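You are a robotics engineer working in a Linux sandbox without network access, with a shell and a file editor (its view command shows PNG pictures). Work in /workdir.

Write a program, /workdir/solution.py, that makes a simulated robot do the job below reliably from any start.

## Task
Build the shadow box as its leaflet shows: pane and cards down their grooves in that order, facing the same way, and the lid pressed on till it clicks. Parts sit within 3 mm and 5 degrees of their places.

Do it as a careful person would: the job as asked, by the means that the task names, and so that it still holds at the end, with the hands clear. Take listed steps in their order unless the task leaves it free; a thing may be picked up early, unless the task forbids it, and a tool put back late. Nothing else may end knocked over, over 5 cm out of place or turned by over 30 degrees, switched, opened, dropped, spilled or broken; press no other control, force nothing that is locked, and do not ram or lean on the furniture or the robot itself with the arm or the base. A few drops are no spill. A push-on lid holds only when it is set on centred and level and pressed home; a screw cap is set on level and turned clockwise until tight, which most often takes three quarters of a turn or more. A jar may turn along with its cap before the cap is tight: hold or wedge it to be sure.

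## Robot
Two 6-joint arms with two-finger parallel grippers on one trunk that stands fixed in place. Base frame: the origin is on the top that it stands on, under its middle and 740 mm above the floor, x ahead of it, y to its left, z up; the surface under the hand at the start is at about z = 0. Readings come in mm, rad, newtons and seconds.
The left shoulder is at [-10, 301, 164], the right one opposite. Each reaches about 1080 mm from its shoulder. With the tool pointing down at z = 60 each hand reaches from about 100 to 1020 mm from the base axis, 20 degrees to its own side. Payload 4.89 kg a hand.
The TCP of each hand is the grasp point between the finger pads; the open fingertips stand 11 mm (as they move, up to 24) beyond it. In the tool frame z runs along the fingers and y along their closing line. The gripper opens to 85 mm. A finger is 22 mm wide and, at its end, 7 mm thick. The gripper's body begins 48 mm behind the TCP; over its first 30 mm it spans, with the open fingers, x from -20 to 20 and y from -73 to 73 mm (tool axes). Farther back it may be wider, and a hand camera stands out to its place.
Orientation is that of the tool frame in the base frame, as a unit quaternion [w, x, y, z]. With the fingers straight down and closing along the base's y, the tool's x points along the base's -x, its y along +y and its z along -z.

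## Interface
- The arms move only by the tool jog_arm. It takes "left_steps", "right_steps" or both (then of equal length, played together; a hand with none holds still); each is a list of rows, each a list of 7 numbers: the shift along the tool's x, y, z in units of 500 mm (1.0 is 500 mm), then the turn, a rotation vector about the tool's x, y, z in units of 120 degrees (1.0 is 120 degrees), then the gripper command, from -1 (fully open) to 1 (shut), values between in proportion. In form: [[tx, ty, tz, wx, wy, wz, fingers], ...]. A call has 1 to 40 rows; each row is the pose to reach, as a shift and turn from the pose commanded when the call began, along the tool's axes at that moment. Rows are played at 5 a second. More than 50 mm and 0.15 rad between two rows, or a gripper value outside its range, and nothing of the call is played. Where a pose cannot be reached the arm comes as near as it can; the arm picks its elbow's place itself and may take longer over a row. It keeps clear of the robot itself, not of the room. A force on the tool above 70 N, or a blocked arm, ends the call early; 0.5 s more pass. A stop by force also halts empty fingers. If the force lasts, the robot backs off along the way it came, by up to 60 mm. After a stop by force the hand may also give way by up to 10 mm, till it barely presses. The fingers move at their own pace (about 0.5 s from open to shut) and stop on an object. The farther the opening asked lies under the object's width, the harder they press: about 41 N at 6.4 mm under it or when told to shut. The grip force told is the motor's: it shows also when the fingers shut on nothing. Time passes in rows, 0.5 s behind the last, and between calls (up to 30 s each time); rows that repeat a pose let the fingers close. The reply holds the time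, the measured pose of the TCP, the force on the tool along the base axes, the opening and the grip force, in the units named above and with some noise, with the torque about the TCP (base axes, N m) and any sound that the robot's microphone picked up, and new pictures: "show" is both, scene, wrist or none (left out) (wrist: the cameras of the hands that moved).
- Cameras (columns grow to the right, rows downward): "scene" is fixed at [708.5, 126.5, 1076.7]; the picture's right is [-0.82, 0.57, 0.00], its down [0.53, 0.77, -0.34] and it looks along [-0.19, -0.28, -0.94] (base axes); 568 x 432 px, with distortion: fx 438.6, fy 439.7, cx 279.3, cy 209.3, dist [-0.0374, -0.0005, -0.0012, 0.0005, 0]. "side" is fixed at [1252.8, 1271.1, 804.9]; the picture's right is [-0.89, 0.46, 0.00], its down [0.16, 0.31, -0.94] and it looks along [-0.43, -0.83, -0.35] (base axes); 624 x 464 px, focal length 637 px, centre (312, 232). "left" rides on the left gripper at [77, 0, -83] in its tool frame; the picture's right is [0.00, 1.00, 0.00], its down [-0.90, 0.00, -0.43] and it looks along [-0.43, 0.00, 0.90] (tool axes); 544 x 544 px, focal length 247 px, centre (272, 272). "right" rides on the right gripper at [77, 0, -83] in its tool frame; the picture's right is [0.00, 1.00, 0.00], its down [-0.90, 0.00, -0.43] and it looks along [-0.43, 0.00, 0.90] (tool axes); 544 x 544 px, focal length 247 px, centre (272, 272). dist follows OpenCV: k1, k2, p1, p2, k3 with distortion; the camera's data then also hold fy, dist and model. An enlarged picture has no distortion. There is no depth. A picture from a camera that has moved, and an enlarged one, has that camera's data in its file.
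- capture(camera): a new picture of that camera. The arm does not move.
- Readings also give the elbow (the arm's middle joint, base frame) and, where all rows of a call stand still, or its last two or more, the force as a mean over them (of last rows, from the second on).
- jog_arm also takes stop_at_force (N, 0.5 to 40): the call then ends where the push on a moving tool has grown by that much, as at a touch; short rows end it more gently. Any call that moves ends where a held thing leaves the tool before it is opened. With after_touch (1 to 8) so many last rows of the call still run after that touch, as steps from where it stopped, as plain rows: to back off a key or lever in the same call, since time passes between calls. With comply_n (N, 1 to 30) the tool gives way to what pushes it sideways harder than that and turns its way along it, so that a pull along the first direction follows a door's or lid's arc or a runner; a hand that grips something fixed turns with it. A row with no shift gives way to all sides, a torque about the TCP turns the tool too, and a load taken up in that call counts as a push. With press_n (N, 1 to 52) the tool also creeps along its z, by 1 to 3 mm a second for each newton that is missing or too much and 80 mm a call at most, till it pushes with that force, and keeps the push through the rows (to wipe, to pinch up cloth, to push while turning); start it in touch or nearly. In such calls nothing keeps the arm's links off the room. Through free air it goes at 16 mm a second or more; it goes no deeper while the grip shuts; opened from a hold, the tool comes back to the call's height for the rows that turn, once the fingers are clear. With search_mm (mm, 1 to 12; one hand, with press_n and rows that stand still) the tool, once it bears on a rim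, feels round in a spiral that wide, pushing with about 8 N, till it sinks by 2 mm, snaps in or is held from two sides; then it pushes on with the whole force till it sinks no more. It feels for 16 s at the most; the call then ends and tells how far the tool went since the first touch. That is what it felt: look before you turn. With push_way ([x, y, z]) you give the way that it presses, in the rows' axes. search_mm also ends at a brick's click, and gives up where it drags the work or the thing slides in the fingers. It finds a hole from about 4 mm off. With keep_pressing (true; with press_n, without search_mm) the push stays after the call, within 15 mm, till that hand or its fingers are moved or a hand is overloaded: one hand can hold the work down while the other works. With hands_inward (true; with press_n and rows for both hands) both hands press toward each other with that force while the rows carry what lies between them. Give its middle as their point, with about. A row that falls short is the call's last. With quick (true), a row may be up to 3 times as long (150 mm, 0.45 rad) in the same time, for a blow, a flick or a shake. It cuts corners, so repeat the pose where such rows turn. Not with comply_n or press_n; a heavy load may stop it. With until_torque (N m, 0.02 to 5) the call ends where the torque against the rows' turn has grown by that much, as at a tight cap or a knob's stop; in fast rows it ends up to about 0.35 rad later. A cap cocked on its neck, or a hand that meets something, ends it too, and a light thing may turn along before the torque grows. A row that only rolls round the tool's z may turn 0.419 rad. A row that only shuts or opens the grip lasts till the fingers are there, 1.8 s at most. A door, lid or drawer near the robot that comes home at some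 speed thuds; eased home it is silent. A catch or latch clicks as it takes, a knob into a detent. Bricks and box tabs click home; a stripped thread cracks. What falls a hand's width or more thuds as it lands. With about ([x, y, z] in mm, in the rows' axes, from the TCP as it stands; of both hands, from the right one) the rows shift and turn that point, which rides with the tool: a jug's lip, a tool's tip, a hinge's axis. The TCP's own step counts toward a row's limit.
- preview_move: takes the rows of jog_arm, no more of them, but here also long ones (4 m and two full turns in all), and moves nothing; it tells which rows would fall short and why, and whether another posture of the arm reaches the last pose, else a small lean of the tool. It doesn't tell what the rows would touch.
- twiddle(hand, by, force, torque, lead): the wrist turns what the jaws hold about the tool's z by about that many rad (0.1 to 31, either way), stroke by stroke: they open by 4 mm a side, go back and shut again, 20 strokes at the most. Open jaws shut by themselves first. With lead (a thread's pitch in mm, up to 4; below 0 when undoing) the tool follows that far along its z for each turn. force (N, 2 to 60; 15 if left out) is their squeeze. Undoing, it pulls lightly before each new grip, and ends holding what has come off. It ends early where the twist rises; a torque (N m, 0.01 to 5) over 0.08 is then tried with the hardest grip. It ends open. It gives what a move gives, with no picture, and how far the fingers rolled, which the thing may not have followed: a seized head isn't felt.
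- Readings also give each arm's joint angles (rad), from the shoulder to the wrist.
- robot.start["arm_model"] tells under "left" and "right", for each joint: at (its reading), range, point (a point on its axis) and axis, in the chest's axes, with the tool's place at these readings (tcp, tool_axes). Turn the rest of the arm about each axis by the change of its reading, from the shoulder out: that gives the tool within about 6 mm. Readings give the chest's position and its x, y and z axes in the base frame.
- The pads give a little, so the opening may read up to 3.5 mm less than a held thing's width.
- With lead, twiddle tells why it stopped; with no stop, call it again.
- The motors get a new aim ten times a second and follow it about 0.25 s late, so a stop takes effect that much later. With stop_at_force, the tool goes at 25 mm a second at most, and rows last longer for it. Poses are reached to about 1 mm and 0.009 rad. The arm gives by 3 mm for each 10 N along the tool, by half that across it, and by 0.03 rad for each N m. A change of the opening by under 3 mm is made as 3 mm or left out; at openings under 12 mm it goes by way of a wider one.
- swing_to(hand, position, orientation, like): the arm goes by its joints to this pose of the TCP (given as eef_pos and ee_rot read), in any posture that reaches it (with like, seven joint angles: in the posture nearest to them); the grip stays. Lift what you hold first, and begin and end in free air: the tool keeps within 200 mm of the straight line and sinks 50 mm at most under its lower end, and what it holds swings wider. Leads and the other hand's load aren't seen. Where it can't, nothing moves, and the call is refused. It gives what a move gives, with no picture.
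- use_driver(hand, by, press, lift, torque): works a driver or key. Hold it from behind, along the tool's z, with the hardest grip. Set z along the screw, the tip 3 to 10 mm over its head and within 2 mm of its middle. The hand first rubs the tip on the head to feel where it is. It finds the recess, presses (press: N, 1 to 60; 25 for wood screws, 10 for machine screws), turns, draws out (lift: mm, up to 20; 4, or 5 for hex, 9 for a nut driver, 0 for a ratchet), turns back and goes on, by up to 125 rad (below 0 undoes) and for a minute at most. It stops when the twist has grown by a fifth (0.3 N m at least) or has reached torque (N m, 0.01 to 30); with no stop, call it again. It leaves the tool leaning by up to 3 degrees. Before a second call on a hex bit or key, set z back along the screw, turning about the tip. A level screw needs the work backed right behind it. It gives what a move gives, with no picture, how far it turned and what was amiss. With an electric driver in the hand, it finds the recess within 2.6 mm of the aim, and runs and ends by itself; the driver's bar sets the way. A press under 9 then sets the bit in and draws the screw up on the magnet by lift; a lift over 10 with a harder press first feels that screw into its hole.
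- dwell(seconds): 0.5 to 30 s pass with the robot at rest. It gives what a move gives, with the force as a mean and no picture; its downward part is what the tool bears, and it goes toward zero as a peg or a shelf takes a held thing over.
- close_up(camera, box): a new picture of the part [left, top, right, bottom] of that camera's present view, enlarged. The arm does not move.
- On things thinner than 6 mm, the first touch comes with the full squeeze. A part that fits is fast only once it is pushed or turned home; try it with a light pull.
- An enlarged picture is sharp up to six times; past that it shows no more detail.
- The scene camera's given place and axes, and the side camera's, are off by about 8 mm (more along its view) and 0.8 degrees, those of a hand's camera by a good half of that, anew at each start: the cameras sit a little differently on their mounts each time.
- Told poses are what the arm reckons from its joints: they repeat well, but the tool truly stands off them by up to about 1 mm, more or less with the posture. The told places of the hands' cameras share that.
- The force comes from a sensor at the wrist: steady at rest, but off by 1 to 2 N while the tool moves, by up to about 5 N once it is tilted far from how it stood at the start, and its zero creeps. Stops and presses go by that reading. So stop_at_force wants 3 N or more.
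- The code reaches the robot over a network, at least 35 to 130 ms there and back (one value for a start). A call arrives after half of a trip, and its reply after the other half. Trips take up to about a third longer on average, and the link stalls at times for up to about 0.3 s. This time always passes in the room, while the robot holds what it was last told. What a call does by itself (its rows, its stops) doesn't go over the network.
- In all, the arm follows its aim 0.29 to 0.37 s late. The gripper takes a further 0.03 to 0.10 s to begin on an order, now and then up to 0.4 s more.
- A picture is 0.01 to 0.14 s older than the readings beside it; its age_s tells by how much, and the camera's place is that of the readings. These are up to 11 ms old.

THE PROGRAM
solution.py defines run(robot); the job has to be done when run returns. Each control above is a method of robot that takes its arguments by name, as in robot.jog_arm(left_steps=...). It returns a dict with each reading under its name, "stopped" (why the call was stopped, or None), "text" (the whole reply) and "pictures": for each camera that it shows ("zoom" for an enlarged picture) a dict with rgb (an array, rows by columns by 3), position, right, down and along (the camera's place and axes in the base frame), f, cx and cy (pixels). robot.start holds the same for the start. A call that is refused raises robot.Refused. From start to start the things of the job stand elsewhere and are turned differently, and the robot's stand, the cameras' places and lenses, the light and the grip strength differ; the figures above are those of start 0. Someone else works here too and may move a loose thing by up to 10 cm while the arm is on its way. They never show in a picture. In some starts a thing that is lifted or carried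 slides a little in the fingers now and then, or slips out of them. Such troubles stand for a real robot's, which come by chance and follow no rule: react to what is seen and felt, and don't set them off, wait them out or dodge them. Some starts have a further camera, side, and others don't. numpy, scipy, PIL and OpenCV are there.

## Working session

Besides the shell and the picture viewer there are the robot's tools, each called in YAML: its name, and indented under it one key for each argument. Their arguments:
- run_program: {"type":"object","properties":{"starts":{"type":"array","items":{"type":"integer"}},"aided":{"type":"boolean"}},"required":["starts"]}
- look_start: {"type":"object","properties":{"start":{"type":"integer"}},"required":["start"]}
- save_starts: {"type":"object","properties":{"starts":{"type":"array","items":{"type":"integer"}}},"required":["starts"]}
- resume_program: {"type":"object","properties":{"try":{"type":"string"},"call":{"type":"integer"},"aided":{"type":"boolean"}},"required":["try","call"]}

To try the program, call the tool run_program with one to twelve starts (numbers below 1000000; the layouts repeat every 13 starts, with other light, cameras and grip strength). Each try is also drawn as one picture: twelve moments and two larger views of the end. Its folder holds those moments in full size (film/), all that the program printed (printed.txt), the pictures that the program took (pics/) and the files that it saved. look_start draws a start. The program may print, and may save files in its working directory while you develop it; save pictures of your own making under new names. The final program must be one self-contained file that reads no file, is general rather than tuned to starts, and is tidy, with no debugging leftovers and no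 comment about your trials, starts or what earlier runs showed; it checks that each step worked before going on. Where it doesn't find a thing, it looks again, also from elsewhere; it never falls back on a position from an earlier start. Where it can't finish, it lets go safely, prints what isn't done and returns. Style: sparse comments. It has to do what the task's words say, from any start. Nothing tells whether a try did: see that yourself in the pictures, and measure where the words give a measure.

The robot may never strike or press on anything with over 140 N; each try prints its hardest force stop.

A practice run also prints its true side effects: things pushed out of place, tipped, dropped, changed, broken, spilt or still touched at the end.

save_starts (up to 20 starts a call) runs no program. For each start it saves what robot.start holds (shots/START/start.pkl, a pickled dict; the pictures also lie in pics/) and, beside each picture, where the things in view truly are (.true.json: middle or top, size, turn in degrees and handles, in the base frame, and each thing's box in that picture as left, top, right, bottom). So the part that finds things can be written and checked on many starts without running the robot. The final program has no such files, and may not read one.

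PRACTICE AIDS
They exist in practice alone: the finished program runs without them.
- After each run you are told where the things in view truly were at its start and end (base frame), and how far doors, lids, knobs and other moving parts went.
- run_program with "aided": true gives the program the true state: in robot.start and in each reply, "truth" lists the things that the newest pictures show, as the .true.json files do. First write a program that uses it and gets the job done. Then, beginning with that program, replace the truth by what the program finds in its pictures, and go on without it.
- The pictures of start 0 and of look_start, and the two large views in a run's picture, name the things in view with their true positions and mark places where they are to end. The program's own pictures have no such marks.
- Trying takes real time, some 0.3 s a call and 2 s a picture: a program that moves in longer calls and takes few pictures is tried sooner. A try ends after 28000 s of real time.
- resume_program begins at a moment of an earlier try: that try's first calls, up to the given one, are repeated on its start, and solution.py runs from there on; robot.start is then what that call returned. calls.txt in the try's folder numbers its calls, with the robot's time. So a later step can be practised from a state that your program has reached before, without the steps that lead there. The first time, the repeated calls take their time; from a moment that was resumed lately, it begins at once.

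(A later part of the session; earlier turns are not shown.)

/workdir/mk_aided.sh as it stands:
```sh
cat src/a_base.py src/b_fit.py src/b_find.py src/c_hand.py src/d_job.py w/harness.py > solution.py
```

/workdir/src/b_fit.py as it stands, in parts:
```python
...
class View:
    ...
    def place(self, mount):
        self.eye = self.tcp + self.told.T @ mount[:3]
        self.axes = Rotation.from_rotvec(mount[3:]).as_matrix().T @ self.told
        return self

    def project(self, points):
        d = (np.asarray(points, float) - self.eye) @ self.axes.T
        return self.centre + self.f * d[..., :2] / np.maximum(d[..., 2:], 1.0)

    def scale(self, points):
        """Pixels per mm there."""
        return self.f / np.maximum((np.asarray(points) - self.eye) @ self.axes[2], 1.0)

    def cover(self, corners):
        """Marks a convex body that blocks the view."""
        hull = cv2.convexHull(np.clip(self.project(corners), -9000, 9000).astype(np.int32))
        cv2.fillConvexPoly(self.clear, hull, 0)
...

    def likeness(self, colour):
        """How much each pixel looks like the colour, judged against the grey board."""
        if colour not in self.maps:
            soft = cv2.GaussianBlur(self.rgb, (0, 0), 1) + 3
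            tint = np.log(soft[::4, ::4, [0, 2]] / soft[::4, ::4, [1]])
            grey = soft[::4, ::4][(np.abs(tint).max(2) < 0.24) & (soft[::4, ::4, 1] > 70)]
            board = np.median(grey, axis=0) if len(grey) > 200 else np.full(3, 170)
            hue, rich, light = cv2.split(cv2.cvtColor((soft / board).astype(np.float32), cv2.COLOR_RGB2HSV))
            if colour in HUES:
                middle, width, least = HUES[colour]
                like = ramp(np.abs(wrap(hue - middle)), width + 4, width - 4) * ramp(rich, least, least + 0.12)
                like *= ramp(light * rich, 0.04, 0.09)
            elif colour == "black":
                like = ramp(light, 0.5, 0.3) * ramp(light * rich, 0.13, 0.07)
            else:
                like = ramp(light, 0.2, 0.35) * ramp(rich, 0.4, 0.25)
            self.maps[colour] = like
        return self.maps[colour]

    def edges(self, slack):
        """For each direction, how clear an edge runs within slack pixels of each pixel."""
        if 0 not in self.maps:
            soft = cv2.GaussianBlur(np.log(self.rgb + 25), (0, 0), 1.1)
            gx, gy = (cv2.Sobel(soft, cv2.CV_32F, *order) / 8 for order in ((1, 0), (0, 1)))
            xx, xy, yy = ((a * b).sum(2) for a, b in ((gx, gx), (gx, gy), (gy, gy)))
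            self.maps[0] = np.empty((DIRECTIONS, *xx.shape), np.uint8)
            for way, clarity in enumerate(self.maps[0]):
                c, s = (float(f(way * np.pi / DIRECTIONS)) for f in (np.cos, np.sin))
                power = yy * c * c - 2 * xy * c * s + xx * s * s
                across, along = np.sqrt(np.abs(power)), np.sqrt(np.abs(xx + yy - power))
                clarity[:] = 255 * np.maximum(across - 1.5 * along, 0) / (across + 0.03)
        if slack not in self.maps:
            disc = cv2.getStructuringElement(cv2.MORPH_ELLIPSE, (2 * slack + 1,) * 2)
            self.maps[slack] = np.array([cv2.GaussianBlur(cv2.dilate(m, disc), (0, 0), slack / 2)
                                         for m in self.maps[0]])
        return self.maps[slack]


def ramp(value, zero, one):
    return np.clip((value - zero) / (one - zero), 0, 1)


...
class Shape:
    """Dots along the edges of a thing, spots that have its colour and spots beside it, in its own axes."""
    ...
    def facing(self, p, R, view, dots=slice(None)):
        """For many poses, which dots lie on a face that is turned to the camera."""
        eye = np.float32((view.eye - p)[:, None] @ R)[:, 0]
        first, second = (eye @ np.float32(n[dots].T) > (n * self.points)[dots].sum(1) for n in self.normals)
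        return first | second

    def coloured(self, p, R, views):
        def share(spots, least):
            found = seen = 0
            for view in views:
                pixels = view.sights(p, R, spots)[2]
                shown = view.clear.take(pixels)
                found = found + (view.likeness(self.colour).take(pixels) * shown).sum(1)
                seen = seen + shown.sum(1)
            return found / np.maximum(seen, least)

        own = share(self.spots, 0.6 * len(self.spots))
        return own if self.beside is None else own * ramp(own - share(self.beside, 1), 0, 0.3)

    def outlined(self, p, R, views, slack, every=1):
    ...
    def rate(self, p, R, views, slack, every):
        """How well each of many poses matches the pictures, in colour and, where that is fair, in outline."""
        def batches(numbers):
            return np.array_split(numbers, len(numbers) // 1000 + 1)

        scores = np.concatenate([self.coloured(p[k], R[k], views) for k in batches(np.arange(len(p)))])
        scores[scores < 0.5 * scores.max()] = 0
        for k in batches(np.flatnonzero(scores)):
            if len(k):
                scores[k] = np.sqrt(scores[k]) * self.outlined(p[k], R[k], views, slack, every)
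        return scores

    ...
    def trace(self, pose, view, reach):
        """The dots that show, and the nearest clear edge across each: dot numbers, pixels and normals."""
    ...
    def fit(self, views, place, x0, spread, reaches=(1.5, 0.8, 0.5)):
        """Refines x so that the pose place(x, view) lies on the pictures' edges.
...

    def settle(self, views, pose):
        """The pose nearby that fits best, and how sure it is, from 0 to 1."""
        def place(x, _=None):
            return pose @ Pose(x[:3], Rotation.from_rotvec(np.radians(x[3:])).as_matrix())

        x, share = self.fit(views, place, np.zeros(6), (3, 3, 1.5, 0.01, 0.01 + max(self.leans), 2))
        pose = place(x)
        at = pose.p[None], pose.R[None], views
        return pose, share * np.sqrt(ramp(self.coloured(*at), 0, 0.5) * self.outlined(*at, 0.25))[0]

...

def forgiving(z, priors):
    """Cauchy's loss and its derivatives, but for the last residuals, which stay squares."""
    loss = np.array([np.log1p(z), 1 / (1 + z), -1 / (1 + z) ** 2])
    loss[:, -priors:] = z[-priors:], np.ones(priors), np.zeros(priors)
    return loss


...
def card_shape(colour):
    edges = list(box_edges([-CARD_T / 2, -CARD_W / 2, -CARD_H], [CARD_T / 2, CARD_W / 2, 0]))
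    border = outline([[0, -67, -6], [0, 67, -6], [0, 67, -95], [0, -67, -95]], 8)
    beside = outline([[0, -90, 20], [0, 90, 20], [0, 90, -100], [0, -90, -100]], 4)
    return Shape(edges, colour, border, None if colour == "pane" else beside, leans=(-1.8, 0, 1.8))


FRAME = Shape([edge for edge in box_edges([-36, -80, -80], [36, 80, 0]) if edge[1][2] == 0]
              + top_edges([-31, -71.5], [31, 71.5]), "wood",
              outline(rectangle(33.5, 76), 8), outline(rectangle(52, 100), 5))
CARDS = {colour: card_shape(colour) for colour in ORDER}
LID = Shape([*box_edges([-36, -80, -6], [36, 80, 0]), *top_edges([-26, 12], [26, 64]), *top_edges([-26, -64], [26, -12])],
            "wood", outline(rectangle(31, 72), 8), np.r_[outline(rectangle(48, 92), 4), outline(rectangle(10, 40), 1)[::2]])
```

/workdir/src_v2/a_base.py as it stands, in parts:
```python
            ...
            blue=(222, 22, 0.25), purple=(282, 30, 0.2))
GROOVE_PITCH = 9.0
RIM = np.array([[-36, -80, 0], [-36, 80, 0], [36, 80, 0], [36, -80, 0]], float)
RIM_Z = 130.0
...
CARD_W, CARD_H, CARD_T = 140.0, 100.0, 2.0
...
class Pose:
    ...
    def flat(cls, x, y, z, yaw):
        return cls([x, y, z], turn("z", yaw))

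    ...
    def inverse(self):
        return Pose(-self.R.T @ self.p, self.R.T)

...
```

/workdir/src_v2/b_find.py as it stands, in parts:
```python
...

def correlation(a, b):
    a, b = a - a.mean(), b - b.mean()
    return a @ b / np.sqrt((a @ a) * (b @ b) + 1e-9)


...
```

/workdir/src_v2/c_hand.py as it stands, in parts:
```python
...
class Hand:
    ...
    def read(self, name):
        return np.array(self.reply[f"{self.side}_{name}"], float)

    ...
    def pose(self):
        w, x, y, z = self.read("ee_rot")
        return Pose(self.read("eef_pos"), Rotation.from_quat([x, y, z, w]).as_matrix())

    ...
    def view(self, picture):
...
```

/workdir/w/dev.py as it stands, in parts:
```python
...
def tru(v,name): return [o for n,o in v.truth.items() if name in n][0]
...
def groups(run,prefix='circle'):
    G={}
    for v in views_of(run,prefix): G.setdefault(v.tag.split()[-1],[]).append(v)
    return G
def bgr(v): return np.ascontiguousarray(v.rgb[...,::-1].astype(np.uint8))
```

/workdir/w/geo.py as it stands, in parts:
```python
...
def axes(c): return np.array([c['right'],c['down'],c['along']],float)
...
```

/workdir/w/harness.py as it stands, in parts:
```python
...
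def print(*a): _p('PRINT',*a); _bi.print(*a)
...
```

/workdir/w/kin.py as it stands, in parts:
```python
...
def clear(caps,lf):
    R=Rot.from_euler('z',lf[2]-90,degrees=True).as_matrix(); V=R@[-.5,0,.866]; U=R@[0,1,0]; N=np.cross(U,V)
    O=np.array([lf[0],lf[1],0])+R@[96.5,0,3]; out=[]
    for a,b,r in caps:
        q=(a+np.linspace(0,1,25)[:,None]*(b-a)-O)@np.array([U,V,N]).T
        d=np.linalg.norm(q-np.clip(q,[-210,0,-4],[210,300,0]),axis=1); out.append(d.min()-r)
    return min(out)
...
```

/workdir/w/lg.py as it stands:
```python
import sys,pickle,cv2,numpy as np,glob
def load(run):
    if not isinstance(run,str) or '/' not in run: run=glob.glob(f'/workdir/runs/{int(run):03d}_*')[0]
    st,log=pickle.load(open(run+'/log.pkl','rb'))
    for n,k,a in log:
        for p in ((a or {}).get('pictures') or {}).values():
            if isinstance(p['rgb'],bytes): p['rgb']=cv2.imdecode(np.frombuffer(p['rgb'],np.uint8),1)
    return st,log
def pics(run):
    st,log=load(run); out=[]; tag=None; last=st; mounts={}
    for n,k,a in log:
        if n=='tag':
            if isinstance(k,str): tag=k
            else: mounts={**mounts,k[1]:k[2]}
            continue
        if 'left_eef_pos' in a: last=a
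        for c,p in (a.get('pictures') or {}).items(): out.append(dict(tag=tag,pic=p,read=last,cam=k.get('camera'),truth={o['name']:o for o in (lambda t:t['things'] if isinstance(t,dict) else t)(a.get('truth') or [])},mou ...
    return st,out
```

View /workdir/w/m.png

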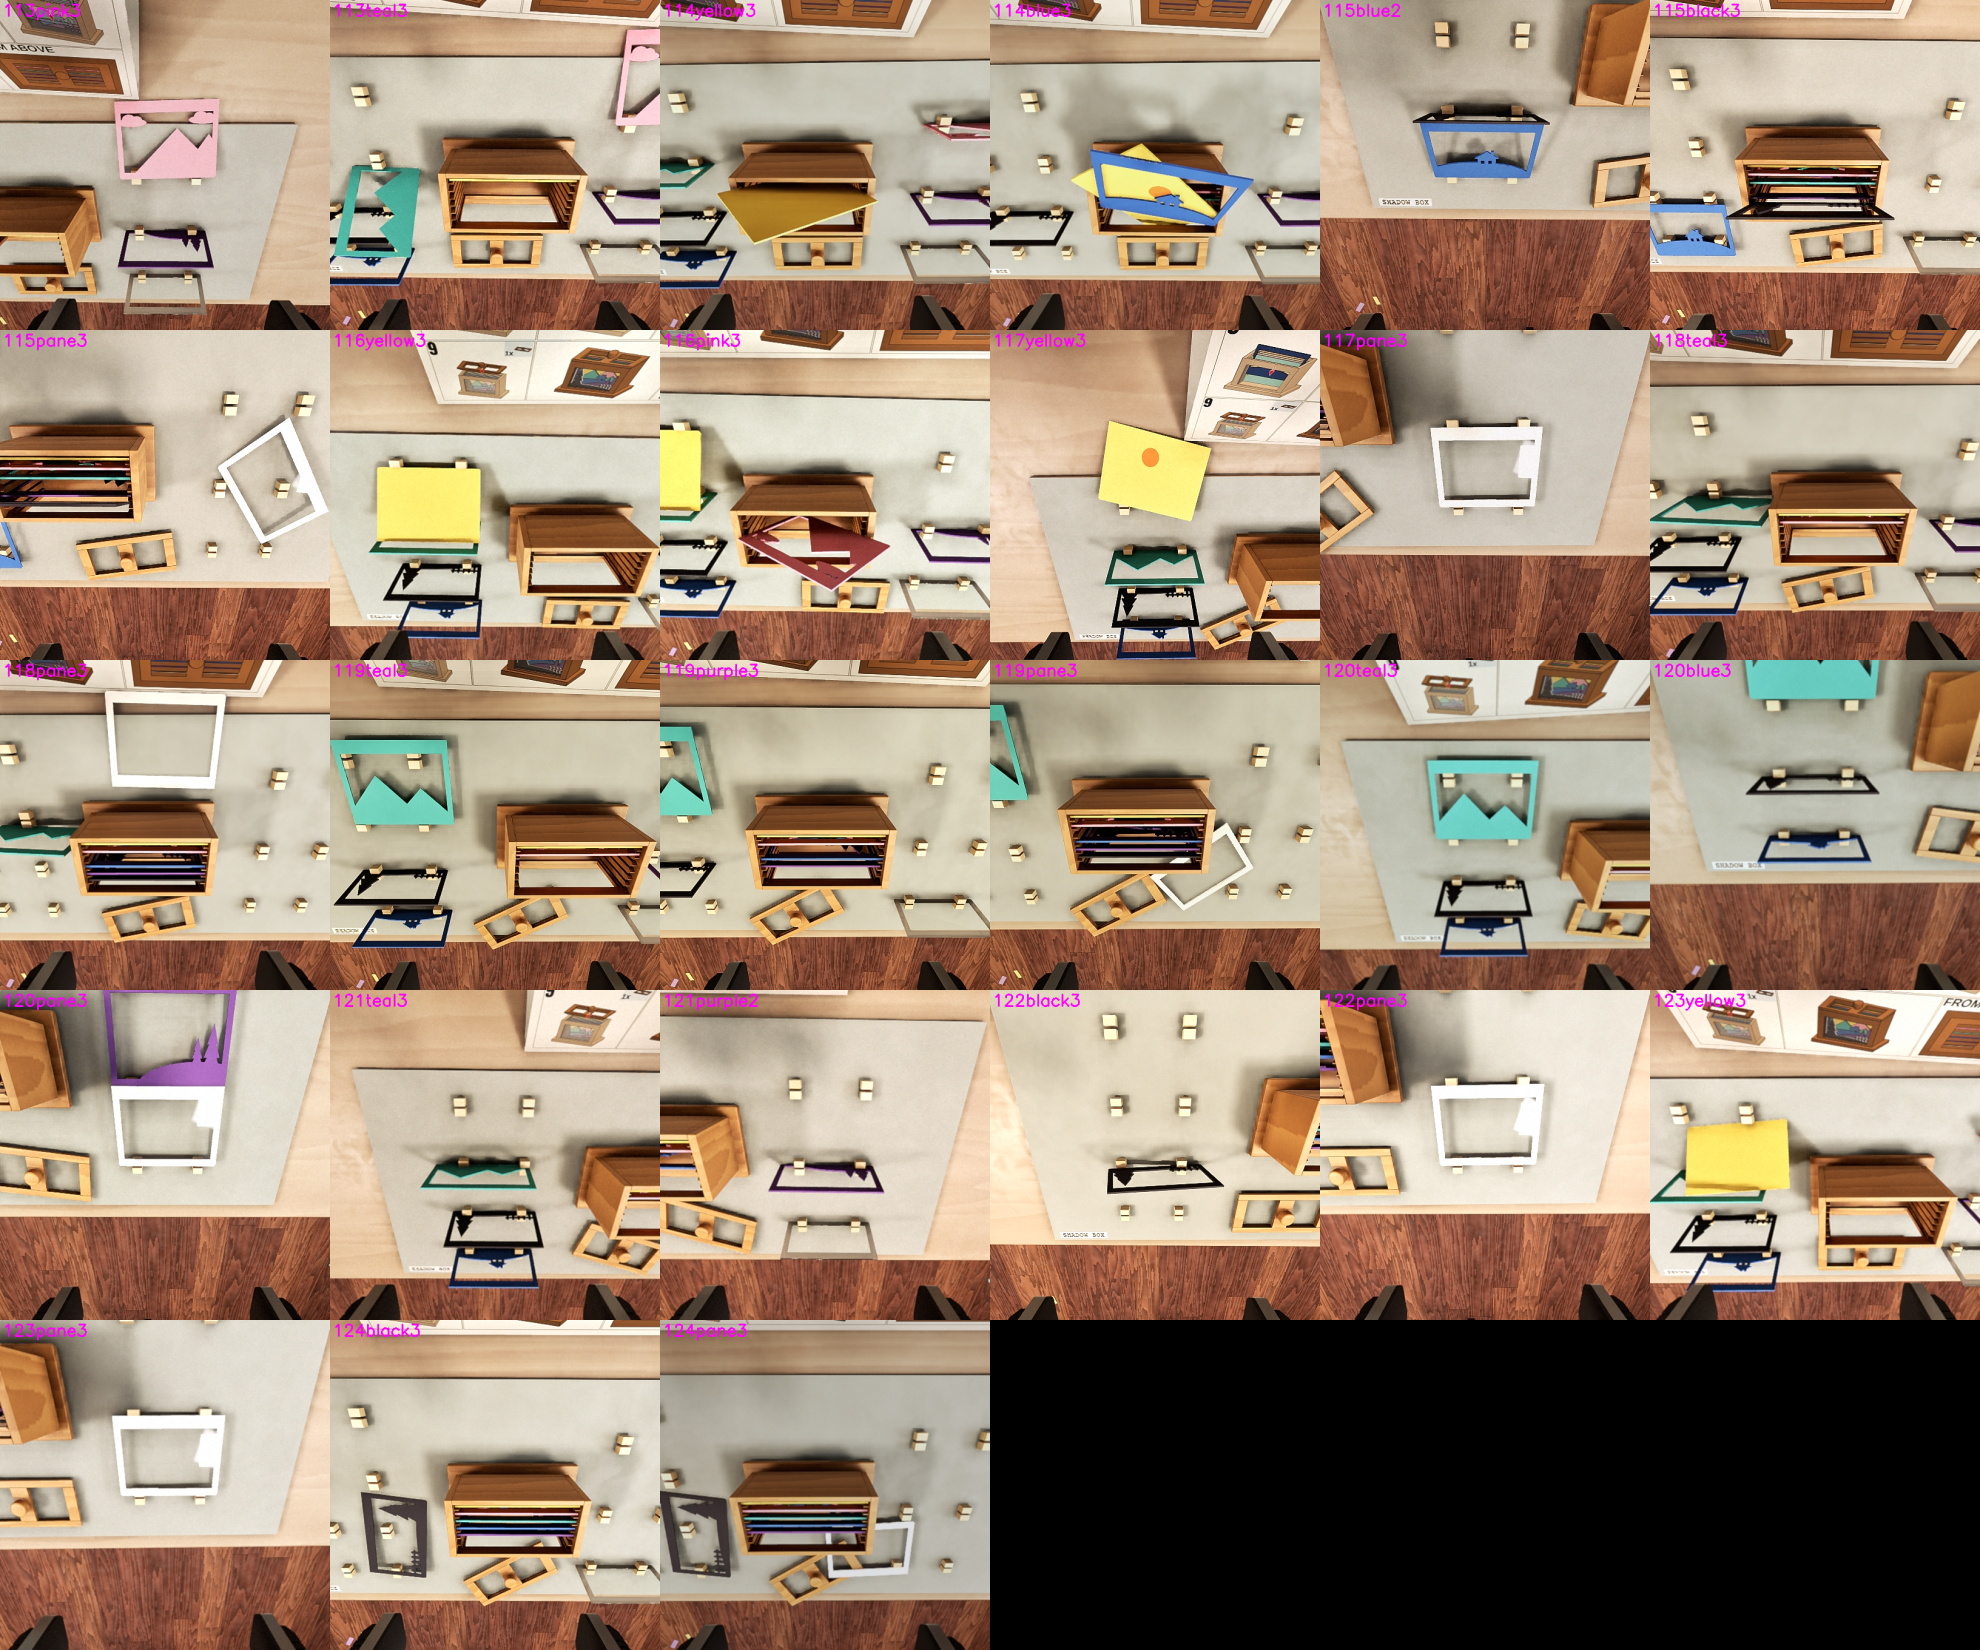

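```bash
cd /workdir && cat > w/t22.py <<'EOF'
from dev import *
import glob,pickle
def flat_shape(colour):
    edges=[(np.array(a,float),np.array(b,float),np.array([1.,0,0]),np.array([-1.,0,0])) for a,b in
      [((0,-70,0),(0,70,0)),((0,-70,-100),(0,70,-100)),((0,-70,0),(0,-70,-100)),((0,70,0),(0,70,-100))]]
    c=CARDS[colour]; return Shape(edges,colour,c.spots,c.beside)
def climb6(sh,views,p,R,rng,stages):
    for slack,keep,n,dp,da in stages:
        s=sh.rate(p,R,views,slack,2); k=np.argsort(-s)[:keep]; p,R=p[k],R[k]
        for _ in range(3):
            dR=Rotation.from_rotvec(np.radians(rng.normal(0,da,(len(p)*n,3)))).as_matrix(); dR[::n]=np.eye(3)
            d=rng.normal(0,dp,(len(p)*n,3)); d[::n]=0
            R0=np.repeat(R,n,0); R2=dR@R0; p2=np.repeat(p,n,0)+d+(R0-R2)@[0,0,-50.]
            s=sh.rate(p2,R2,views,slack,2).reshape(-1,n); k=np.argmax(s,1)+n*np.arange(len(p)); p,R=p2[k],R2[k]
    return p,R
out={}; ims=[]
for d in sorted(glob.glob('runs/011_*')):
    for name,V in groups(d[5:]).items():
        t=tru(V[0],name); rng=np.random.default_rng(0); N=20000
        R=Rotation.from_euler('xyz',np.c_[rng.normal(0,25,N),rng.uniform(-110,110,N),t['yaw']-90+rng.normal(0,10,N)+180*0],degrees=True).as_matrix()
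        R=R[np.abs(np.degrees(np.arccos(R[:,2,2]))-t['tilt'])<5]
        p=np.array(t['centre'])+R@[0,0,50.]
        sh=flat_shape(name)
        p,R=climb6(sh,V,p,R,rng,[(4,30,60,1.5,2),(2,10,60,1,1),(1,4,60,.5,.5)])
        best=None
        for q,Q in zip(p,R):
            P=Pose(q,Q); place=lambda x,_=None:P@Pose(x[:3],Rotation.from_rotvec(np.radians(x[3:])).as_matrix())
            x,share=CARDS[name].fit(V,place,np.zeros(6),(5,)*6)
            if best is None or share>best[1]: best=place(x),share
        P=best[0]; out[d[5:],name]=(P.p,P.R)
        print(d[14:],name,P([0,0,-50])-t['centre'],round(best[1],2),t['tilt'],P.R[:,0],P.R[:,2])
        v=max(V,key=lambda v:abs((v.eye-P.p)@P.R[:,0])/np.linalg.norm(v.eye-P.p))
        zz,yy=np.mgrid[10:-110:-1/3,-80:80:1/3]; uv=v.project(P(np.stack([0*yy,yy,zz],-1))).astype(np.float32)-0.5
        im=cv2.remap(bgr(v),uv[...,0],uv[...,1],cv2.INTER_LINEAR); cv2.putText(im,d[14:]+name,(4,20),0,0.7,(255,0,255),2); ims.append(im)
pickle.dump(out,open('w/rest11.pkl','wb'))
while len(ims)%5: ims.append(0*ims[0])
cv2.imwrite('w/m.png',cv2.resize(np.vstack([np.hstack(ims[i:i+5]) for i in range(0,len(ims),5)]),None,fx=.7,fy=.7,interpolation=cv2.INTER_AREA))
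EOF
time python3 w/t22.py
```

```text
113 pink [-0.69 -0.04 -0.95] 0.81 105 [-0.26 -0.    0.97] [-0.97 -0.04 -0.26]
113 teal [ 8.1  -2.64  3.16] 0.29 88 [-0.18  0.12  0.98] [ 0.23  0.97 -0.07]
114 yellow [ 0.35  0.06 -1.18] 0.84 35 [ 0.99 -0.04 -0.09] [0.1  0.57 0.82]
114 blue [ 0.48 -0.43 -0.57] 0.89 52 [ 0.6  -0.12  0.79] [-0.78  0.11  0.61]
115 blue [-1.03  0.16 -0.21] 0.88 56 [ 0.56 -0.    0.83] [-0.83  0.01  0.56]
115 black [-0.83  0.28 -0.33] 0.86 17 [ 0.96 -0.    0.29] [-0.29 -0.    0.96]
115 pane [-0.32 -0.51 -0.22] 0.78 82 [ 0.   -0.18  0.98] [-0.59  0.79  0.15]
116 yellow [-1.    0.68 -0.99] 0.66 56 [ 0.55 -0.01 -0.83] [ 0.83 -0.01  0.55]
116 pink [-0.46  0.4  -0.68] 0.76 41 [ 1.    0.01 -0.04] [ 0.04 -0.66  0.75]
117 yellow [0.06 0.5  0.47] 0.8 104 [-0.25 -0.    0.97] [-0.94  0.23 -0.24]
117 pane [ 0.29 -0.11  0.08] 0.91 90 [-0.  0. -1.] [ 1.    0.01 -0.  ]
118 teal [-0.95 -0.06  0.24] 0.73 6 [ 1. -0. -0.] [ 0.   -0.11  0.99]
118 pane [-1.03  0.03  0.29] 0.62 90 [-0.  0. -1.] [ 1.   -0.02 -0.  ]
119 teal [ 0.17 -0.48 -0.47] 0.71 90 [ 0.01  0.   -1.  ] [1.   0.   0.01]
119 purple [ 0.14  1.73 -0.17] 0.56 0 [1. 0. 0.] [-0. -0.  1.]
119 pane [ 0.65 -0.44 -0.45] 0.54 81 [0.13 0.09 0.99] [-0.78 -0.6   0.16]
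120 teal [ 0.16  0.27 -0.15] 0.93 90 [ 0.01  0.   -1.  ] [ 1.   -0.    0.01]
120 blue [-0.08  0.75 -0.6 ] 0.57 0 [ 1. -0. -0.] [ 0.   -0.01  1.  ]
120 pane [-0.39 -1.12  0.43] 0.62 89 [-0.04  0.   -1.  ] [ 1.    0.   -0.04]
121 teal [0.37 0.57 0.52] 0.55 2 [ 1.   -0.    0.04] [-0.04 -0.    1.  ]
121 purple [-0.57 -0.69  0.83] 0.6 0 [ 1.   -0.01 -0.  ] [0. 0. 1.]
122 black [ 0.59 -0.53  0.61] 0.75 9 [1.   0.02 0.07] [-0.07  0.14  0.99]
122 pane [-0.6  -1.72 -0.38] 0.45 90 [-0.01  0.02 -1.  ] [ 1.    0.01 -0.01]
123 yellow [-0.72  0.14 -0.03] 0.67 45 [ 0.7   0.05 -0.71] [0.71 0.05 0.7 ]
123 pane [-0.16 -0.34  0.85] 0.73 90 [-0.01 -0.   -1.  ] [ 1.   -0.01 -0.01]
124 black [-0.07 -0.66  0.29] 0.73 90 [-0.12  0.03  0.99] [ 0.13  0.99 -0.01]
124 pane [ 0.62 -1.23  1.57] 0.77 90 [-0.01 -0.02  1.  ] [-1.   -0.07 -0.01]
real	0m25.057s
user	0m18.852s
sys	0m1.029s
```

View /workdir/w/m.png

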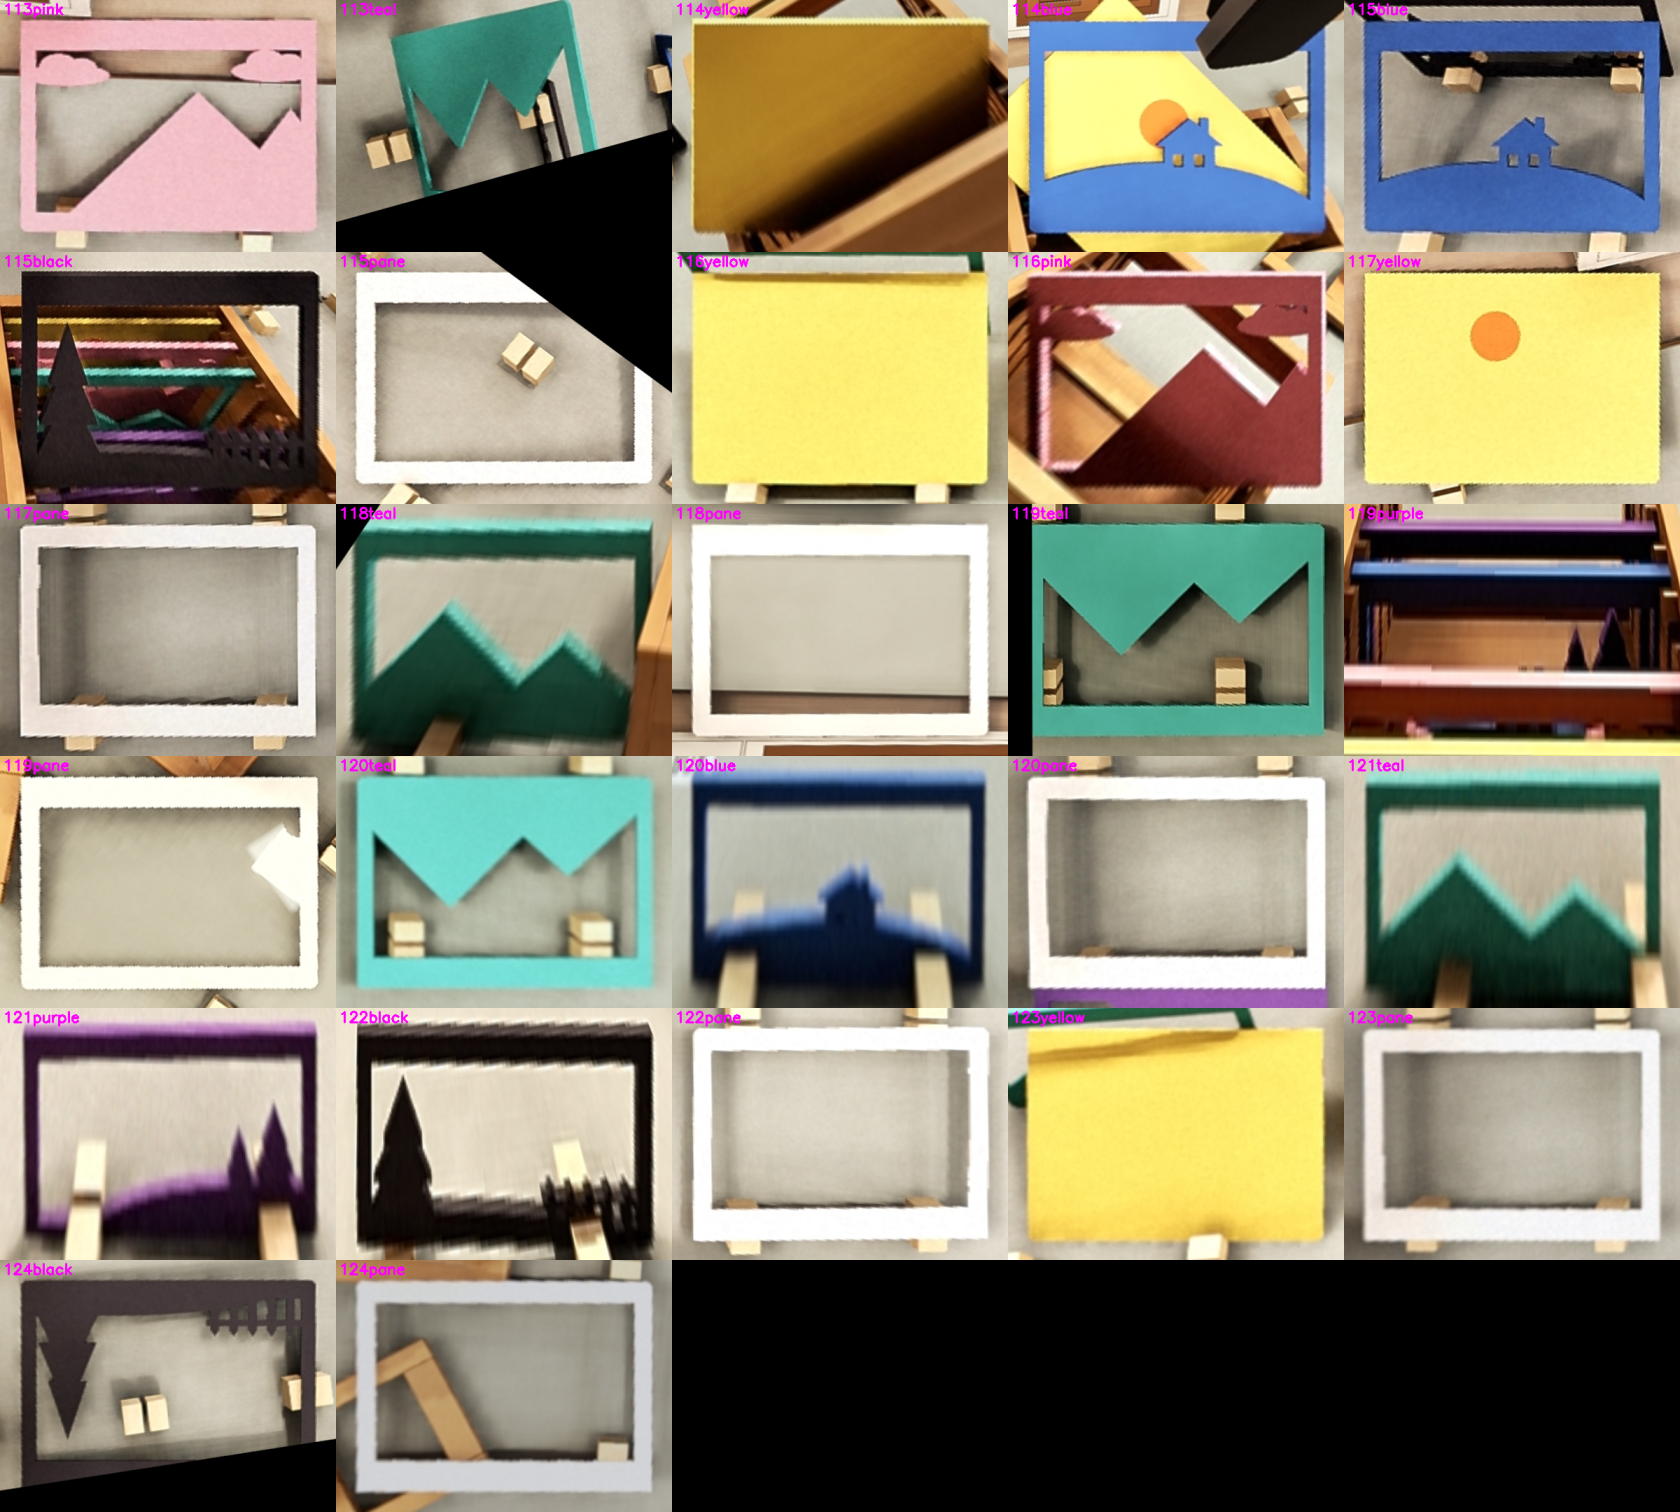

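```bash
cd /workdir && python3 - <<'EOF'
s=open('src/a_base.py').read()
s=s.replace('''GROOVE_PITCH = 9.0
''','''# The outline of each picture on its card: y from the middle, and height over the lower edge.
SCENERY = dict(
    yellow=[(-8.5 + 12 * np.cos(a), 70 + 12 * np.sin(a)) for a in np.linspace(0, 2 * np.pi, 7)],
    pink=[(-44, 9), (14, 66), (44, 39), (59, 59)],
    teal=[(-63, 26), (-26, 62), (9, 29), (30, 48), (63, 18)],
    blue=[(-63, 16), (-36, 28), (-6, 33), (-6, 42), (8, 54), (20, 42), (20, 32), (63, 16)],
    purple=[(-45, 8), (-20, 20), (10, 26), (28, 26), (34, 48), (41, 30), (50, 60), (60, 25)],
    black=[(-60, 38), (-48, 76), (-34, 16), (18, 16)],
    pane=[(-61, 10), (61, 10), (61, 86), (-61, 86)])
GROOVE_PITCH = 9.0
''')
open('src/a_base.py','w').write(s)
s=open('src/b_fit.py').read()
s=s.replace('''    def likeness(self, colour):
        """How much each pixel looks like the colour, judged against the grey board."""
''','''    def likeness(self, colour, slack=0):
        """How much each pixel, or one within slack, looks like the colour, judged against the grey board."""
        if slack:
            if (colour, slack) not in self.maps:
                self.maps[colour, slack] = widened(self.likeness(colour), slack)
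            return self.maps[colour, slack]
''')
s=s.replace('''            disc = cv2.getStructuringElement(cv2.MORPH_ELLIPSE, (2 * slack + 1,) * 2)
            self.maps[slack] = np.array([cv2.GaussianBlur(cv2.dilate(m, disc), (0, 0), slack / 2)
                                         for m in self.maps[0]])
''','''            self.maps[slack] = np.array([widened(clarity, slack) for clarity in self.maps[0]])
''')
s=s.replace('''def ramp(value''','''def widened(image, slack):
    disc = cv2.getStructuringElement(cv2.MORPH_ELLIPSE, (2 * slack + 1,) * 2)
    return cv2.GaussianBlur(cv2.dilate(image, disc), (0, 0), slack / 2)


def ramp(value''')
s=s.replace('''    def coloured(self, p, R, views):
        def share(spots, least):''','''    def coloured(self, p, R, views, slack=0):
        def share(spots, least, slack=0):''')
s=s.replace("found = found + (view.likeness(self.colour).take(pixels) * shown).sum(1)","found = found + (view.likeness(self.colour, view.span(slack)).take(pixels) * shown).sum(1)")
s=s.replace("own = share(self.spots, 0.6 * len(self.spots))","own = share(self.spots, 0.6 * len(self.spots), slack)")
open('src/b_fit.py','w').write(s)
EOF
grep -n "edges = view.edges" -B8 -A6 src/b_fit.py
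```

```text
170-        found = seen = whole = 0
171-        dots = slice(every // 2, None, every)
172-        for view in views:
173-            x, y, pixels = view.sights(p, R, self.points[dots])
174-            dx, dy, dz = turned(view.axes @ R, self.tangents[dots])
175-            way = np.rint(np.arctan2(dy - y * dz, dx - x * dz) * (DIRECTIONS / np.pi)).astype(np.int32) % DIRECTIONS
176-            facing = self.facing(p, R, view, dots)
177-            shown = facing * view.clear.take(pixels)
178:            edges = view.edges(int(slack * view.scale(p.mean(0)) + 0.5))
179-            found = found + (edges.take(way * view.clear.size + pixels) * shown).sum(1) / 255
180-            seen, whole = seen + shown.sum(1), facing.sum(1)
181-        return found / np.maximum(seen, 0.75 * whole)
182-
183-    def rate(self, p, R, views, slack, every):
184-        """How well each of many poses matches the pictures, in colour and, where that is fair, in outline."""
```

```bash
cd /workdir && python3 - <<'EOF'
s=open('src/b_fit.py').read()
s=s.replace('''        """Pixels per mm there."""
        return self.f / np.maximum((np.asarray(points) - self.eye) @ self.axes[2], 1.0)
''','''        """Pixels per mm there."""
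        return self.f / np.maximum((np.asarray(points) - self.eye) @ self.axes[2], 1.0)

    def span(self, length, places):
        return min(int(length * self.scale(places.mean(0)) + 0.5), 20)
''')
s=s.replace("found = found + (view.likeness(self.colour, view.span(slack)).take(pixels) * shown).sum(1)","found = found + (view.likeness(self.colour, view.span(slack, p)).take(pixels) * shown).sum(1)")
s=s.replace('''            edges = view.edges(int(slack * view.scale(p.mean(0)) + 0.5))
            found = found + (edges.take(way * view.clear.size + pixels) * shown).sum(1) / 255
            seen, whole = seen + shown.sum(1), facing.sum(1)
        return found / np.maximum(seen, 0.75 * whole)''','''            edges = view.edges(view.span(slack, p))
            found = found + (edges.take(way * view.clear.size + pixels) * shown).sum(1) / 255
            seen, whole = seen + shown.sum(1), np.maximum(whole, facing.sum(1))
        return found / np.maximum(seen, 0.75 * whole + 1e-6)''')
s=s.replace("self.coloured(p[k], R[k], views) for k in","self.coloured(p[k], R[k], views, slack / 2) for k in")
s=s.replace('''    def settle(self, views, pose):''','''    def settle(self, views, pose, spread=None):''')
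s=s.replace("x, share = self.fit(views, place, np.zeros(6), (3, 3, 1.5, 0.01, 0.01 + max(self.leans), 2))","x, share = self.fit(views, place, np.zeros(6), spread or (3, 3, 1.5, 0.01, 0.01 + max(self.leans), 2))")
s=s.replace('''

def forgiving(''','''
    def hunt(self, views, p, R):
        """Climbs from the best of many poses, in all six freedoms. Returns the top one and how sure it is."""
        chance, middle, tries = np.random.default_rng(0), self.spots.mean(0), 40
        for slack, keep in ((8, 400), (4, 80), (2, 16), (1, 5)):
            best = np.argsort(-self.rate(p, R, views, slack, 4))[:keep]
            p, R = p[best], R[best]
            for _ in range(4):
                shifts, spins = chance.normal(0, 0.5 * slack, (2, len(p) * tries, 3))
                shifts[::tries] = spins[::tries] = 0
                old = np.repeat(R, tries, 0)
                R = Rotation.from_rotvec(spins, degrees=True).as_matrix() @ old
                p = np.repeat(p, tries, 0) + shifts + (old - R) @ middle
                best = self.rate(p, R, views, slack, 4).reshape(-1, tries).argmax(1) + np.arange(0, len(p), tries)
                p, R = p[best], R[best]
        return max((self.settle(views, Pose(*at), (5,) * 6) for at in zip(p, R)), key=lambda pair: pair[1])


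def forgiving(''')
s=s.replace("[0, 90, -100], [0, -90, -100]], 4)","[0, 90, -120], [0, -90, -120]], 4)")
s=s.replace('''

FRAME = Shape(''','''

def scenery_shape(colour):
    """Only the yellow card's picture doesn't show from behind."""
    corners, front = np.array([(0, y, height - CARD_H) for y, height in SCENERY[colour]], float), np.eye(3)[0]
    return Shape([(a, b, front, front if colour == "yellow" else -front) for a, b in zip(corners, corners[1:])],
                 colour, corners)


FRAME = Shape(''')
open('src/b_fit.py','w').write(s)
s=open('src/b_find.py').read()
s=s.replace('''def correlation(a, b):''','''def landings(shape, middle, spread, frame, count=300000):
    """Many poses in which a dropped thing may have come to rest round a place."""
    chance = np.random.default_rng(0)
    if shape is LID:
        angles = chance.uniform(-90, 90, count), *chance.normal(0, 14, (2, count))
    else:
        angles = (chance.normal(0, 10, count), chance.uniform(-160, 160, count).clip(-90, 90),
                  20 * chance.standard_cauchy(count))
    R = np.float32((Rotation.from_rotvec(chance.normal(0, 0.1, (count, 3)))
                    * Rotation.from_euler("ZYX", np.transpose(angles), degrees=True)).as_matrix())
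    centre = shape.spots.mean(0)
    p = np.c_[middle[:2] + chance.uniform(-spread, spread, (count, 2)), chance.uniform(0, 28, count)]
    on_frame = (np.abs(frame.inverse()(p)[:, :2]) < (70, 110)).all(1) & (chance.random(count) < 0.6)
    p[on_frame, 2] = chance.uniform(25, RIM_Z + 5, on_frame.sum())
    p[:, 2] -= (R[:, 2] @ np.float32(shape.points[::19] - centre).T).min(1)
    return np.float32(p - R @ centre), R


def right_way_round(views, colour, card):
    """Of the four poses with the same outline, the one that the card's picture bears out."""
    scenery, middle = scenery_shape(colour), Pose([0, 0, -CARD_H / 2], np.eye(3))

    def evidence(pose):
        at = pose.p[None], pose.R[None]
        shown = any(scenery.facing(*at, view).any() for view in views)
        return shown * (scenery.outlined(*at, views, 1.2)[0] - 0.35) + 0.03 * np.trace(pose.R)

    return max((card @ middle @ Pose([0, 0, 0], np.diag(signs)) @ middle.inverse()
                for signs in ((1, 1, 1), (1, -1, -1), (-1, 1, -1), (-1, -1, 1))), key=evidence)


def correlation(a, b):''')
open('src/b_find.py','w').write(s)
EOF
cat > w/t23.py <<'EOF'
from dev import *
import glob,pickle,resource
ref=pickle.load(open('w/rest11.pkl','rb')); ims=[]; out={}
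for d in sorted(glob.glob('runs/011_*')):
    for name,V in groups(d[5:]).items():
        t=tru(V[0],name); f=tru(V[0],'box frame'); F=Pose.flat(*f['centre'][:2],130,0); t0=time.process_time()
        mid=np.array(t['centre'])+np.random.default_rng(1).uniform(-80,80,3)
        P,sure=CARDS[name].hunt(V,*landings(CARDS[name],mid,200,F))
        P=right_way_round(V,name,P); out[d[5:],name]=(P.p,P.R)
        sc=scenery_shape(name); m=Pose([0,0,-50],np.eye(3)); ev=[]
        for sg in ((1,1,1),(1,-1,-1),(-1,1,-1),(-1,-1,1)):
            q=P@m@Pose([0,0,0],np.diag(sg))@m.inverse(); ev.append(sc.outlined(q.p[None],q.R[None],V,1.2)[0])
        print(d[14:],name,P([0,0,-50])-t['centre'],round(sure,2),t['tilt'],P.R[:,0],P.R[:,2],np.array(ev),round(time.process_time()-t0,1),resource.getrusage(resource.RUSAGE_SELF).ru_maxrss//1024)
pickle.dump(out,open('w/rest11b.pkl','wb'))
EOF
time python3 w/t23.py
```

```text
113 pink [-0.68 -0.04 -0.94] 0.35 105 [-0.26 -0.    0.97] [-0.97 -0.04 -0.26] [0.78 0.08 0.07 0.14] 3.5 243
113 teal [ 0.53 -0.1  -0.76] 0.42 88 [ 0.8  -0.04 -0.6 ] [-0.03 -1.    0.03] [0.68 0.2  0.15 0.17] 4.1 341
114 yellow [ 0.35  0.06 -1.18] 0.69 35 [ 0.99 -0.04 -0.09] [0.1  0.57 0.82] [0.72 0.36 0.31 0.17] 3.7 341
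114 blue [ 0.48 -0.43 -0.57] 0.74 52 [ 0.6  -0.12  0.79] [-0.78  0.11  0.61] [0.61 0.26 0.16 0.41] 4.1 383
115 blue [-1.03  0.16 -0.21] 0.76 56 [ 0.56 -0.    0.83] [-0.83  0.01  0.56] [0.66 0.26 0.2  0.49] 2.6 383
115 black [-0.83  0.26 -0.32] 0.72 17 [ 0.96 -0.    0.29] [-0.29 -0.    0.96] [0.82 0.46 0.5  0.5 ] 4.2 383
115 pane [-0.32 -0.51 -0.22] 0.65 82 [ 0.   -0.18  0.98] [-0.59  0.79  0.15] [0.78 0.43 0.41 0.79] 3.7 446
116 yellow [-1.    0.68 -0.99] 0.56 56 [ 0.55 -0.01 -0.83] [ 0.83 -0.01  0.55] [0.   0.   0.07 0.09] 3.4 446
116 pink [-0.46  0.41 -0.68] 0.64 41 [ 1.    0.01 -0.04] [ 0.04 -0.66  0.75] [0.8  0.55 0.52 0.6 ] 3.7 446
117 yellow [0.07 0.5  0.47] 0.54 104 [-0.25 -0.    0.97] [-0.94  0.23 -0.24] [0.55 0.07 0.   0.  ] 3.1 446
117 pane [-198.78 -121.23   33.21] 0.59 90 [ 0.73 -0.02 -0.68] [ 0.04 -1.    0.07] [0.87 0.87 0.87 0.87] 3.8 446
118 teal [-0.95 -0.06  0.24] 0.57 6 [ 1. -0. -0.] [ 0.   -0.11  0.99] [0.73 0.31 0.31 0.49] 3.4 446
118 pane [-1.08  0.06  0.35] 0.52 90 [-0.  0. -1.] [ 1.   -0.02 -0.  ] [0.81 0.58 0.57 0.83] 4.5 446
119 teal [ 0.16 -0.49 -0.48] 0.61 90 [-0.01 -0.    1.  ] [-1.   -0.   -0.01] [0.8  0.19 0.16 0.13] 3.3 446
119 purple [-6.97 -5.28  4.97] 0.58 0 [ 0.99  0.   -0.16] [-0.  1. -0.] [0.72 0.69 0.72 0.66] 3.5 446
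119 pane [ 0.65 -0.44 -0.45] 0.44 81 [-0.13 -0.09 -0.99] [-0.78 -0.6   0.16] [0.77 0.49 0.54 0.7 ] 3.8 447
120 teal [ 0.16  0.27 -0.15] 0.78 90 [-0.01 -0.    1.  ] [-1.    0.   -0.01] [0.75 0.09 0.08 0.11] 3.2 447
120 blue [-0.08  0.75 -0.58] 0.48 0 [ 1. -0. -0.] [ 0.   -0.01  1.  ] [0.8  0.54 0.5  0.69] 3.2 447
120 pane [-0.39 -1.12  0.43] 0.54 89 [ 0.04 -0.    1.  ] [-1.   -0.    0.04] [0.76 0.41 0.36 0.82] 3.7 447
121 teal [0.37 0.57 0.51] 0.45 2 [ 1.   -0.    0.04] [-0.04 -0.    1.  ] [0.84 0.38 0.35 0.7 ] 3.6 447
121 purple [-0.57 -0.69  0.83] 0.5 0 [ 1.   -0.01 -0.  ] [0. 0. 1.] [0.76 0.34 0.36 0.42] 2.5 447
122 black [ 0.59 -0.54  0.61] 0.67 9 [1.   0.02 0.07] [-0.07  0.14  0.99] [0.85 0.46 0.39 0.56] 3.3 447
122 pane [-0.6  -1.72 -0.38] 0.37 90 [-0.01  0.02 -1.  ] [-1.   -0.01  0.01] [0.82 0.35 0.42 0.74] 3.9 447
123 yellow [-0.72  0.14 -0.03] 0.53 45 [ 0.7   0.05 -0.71] [0.71 0.05 0.7 ] [0.   0.   0.1  0.09] 3.4 447
123 pane [-192.46  -92.64   22.96] 0.76 90 [ 0.75 -0.04 -0.65] [ 0.65 -0.05  0.76] [0.85 0.86 0.85 0.85] 3.9 447
124 black [-0.07 -0.67  0.28] 0.62 90 [ 0.12 -0.03 -0.99] [-0.13 -0.99  0.01] [0.75 0.51 0.38 0.42] 3.3 447
124 pane [ 0.62 -1.22  1.58] 0.64 90 [ 0.01  0.02 -1.  ] [1.   0.07 0.01] [0.8  0.39 0.46 0.73] 3.6 447
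real	1m47.800s
user	1m34.631s
sys	0m3.366s
```

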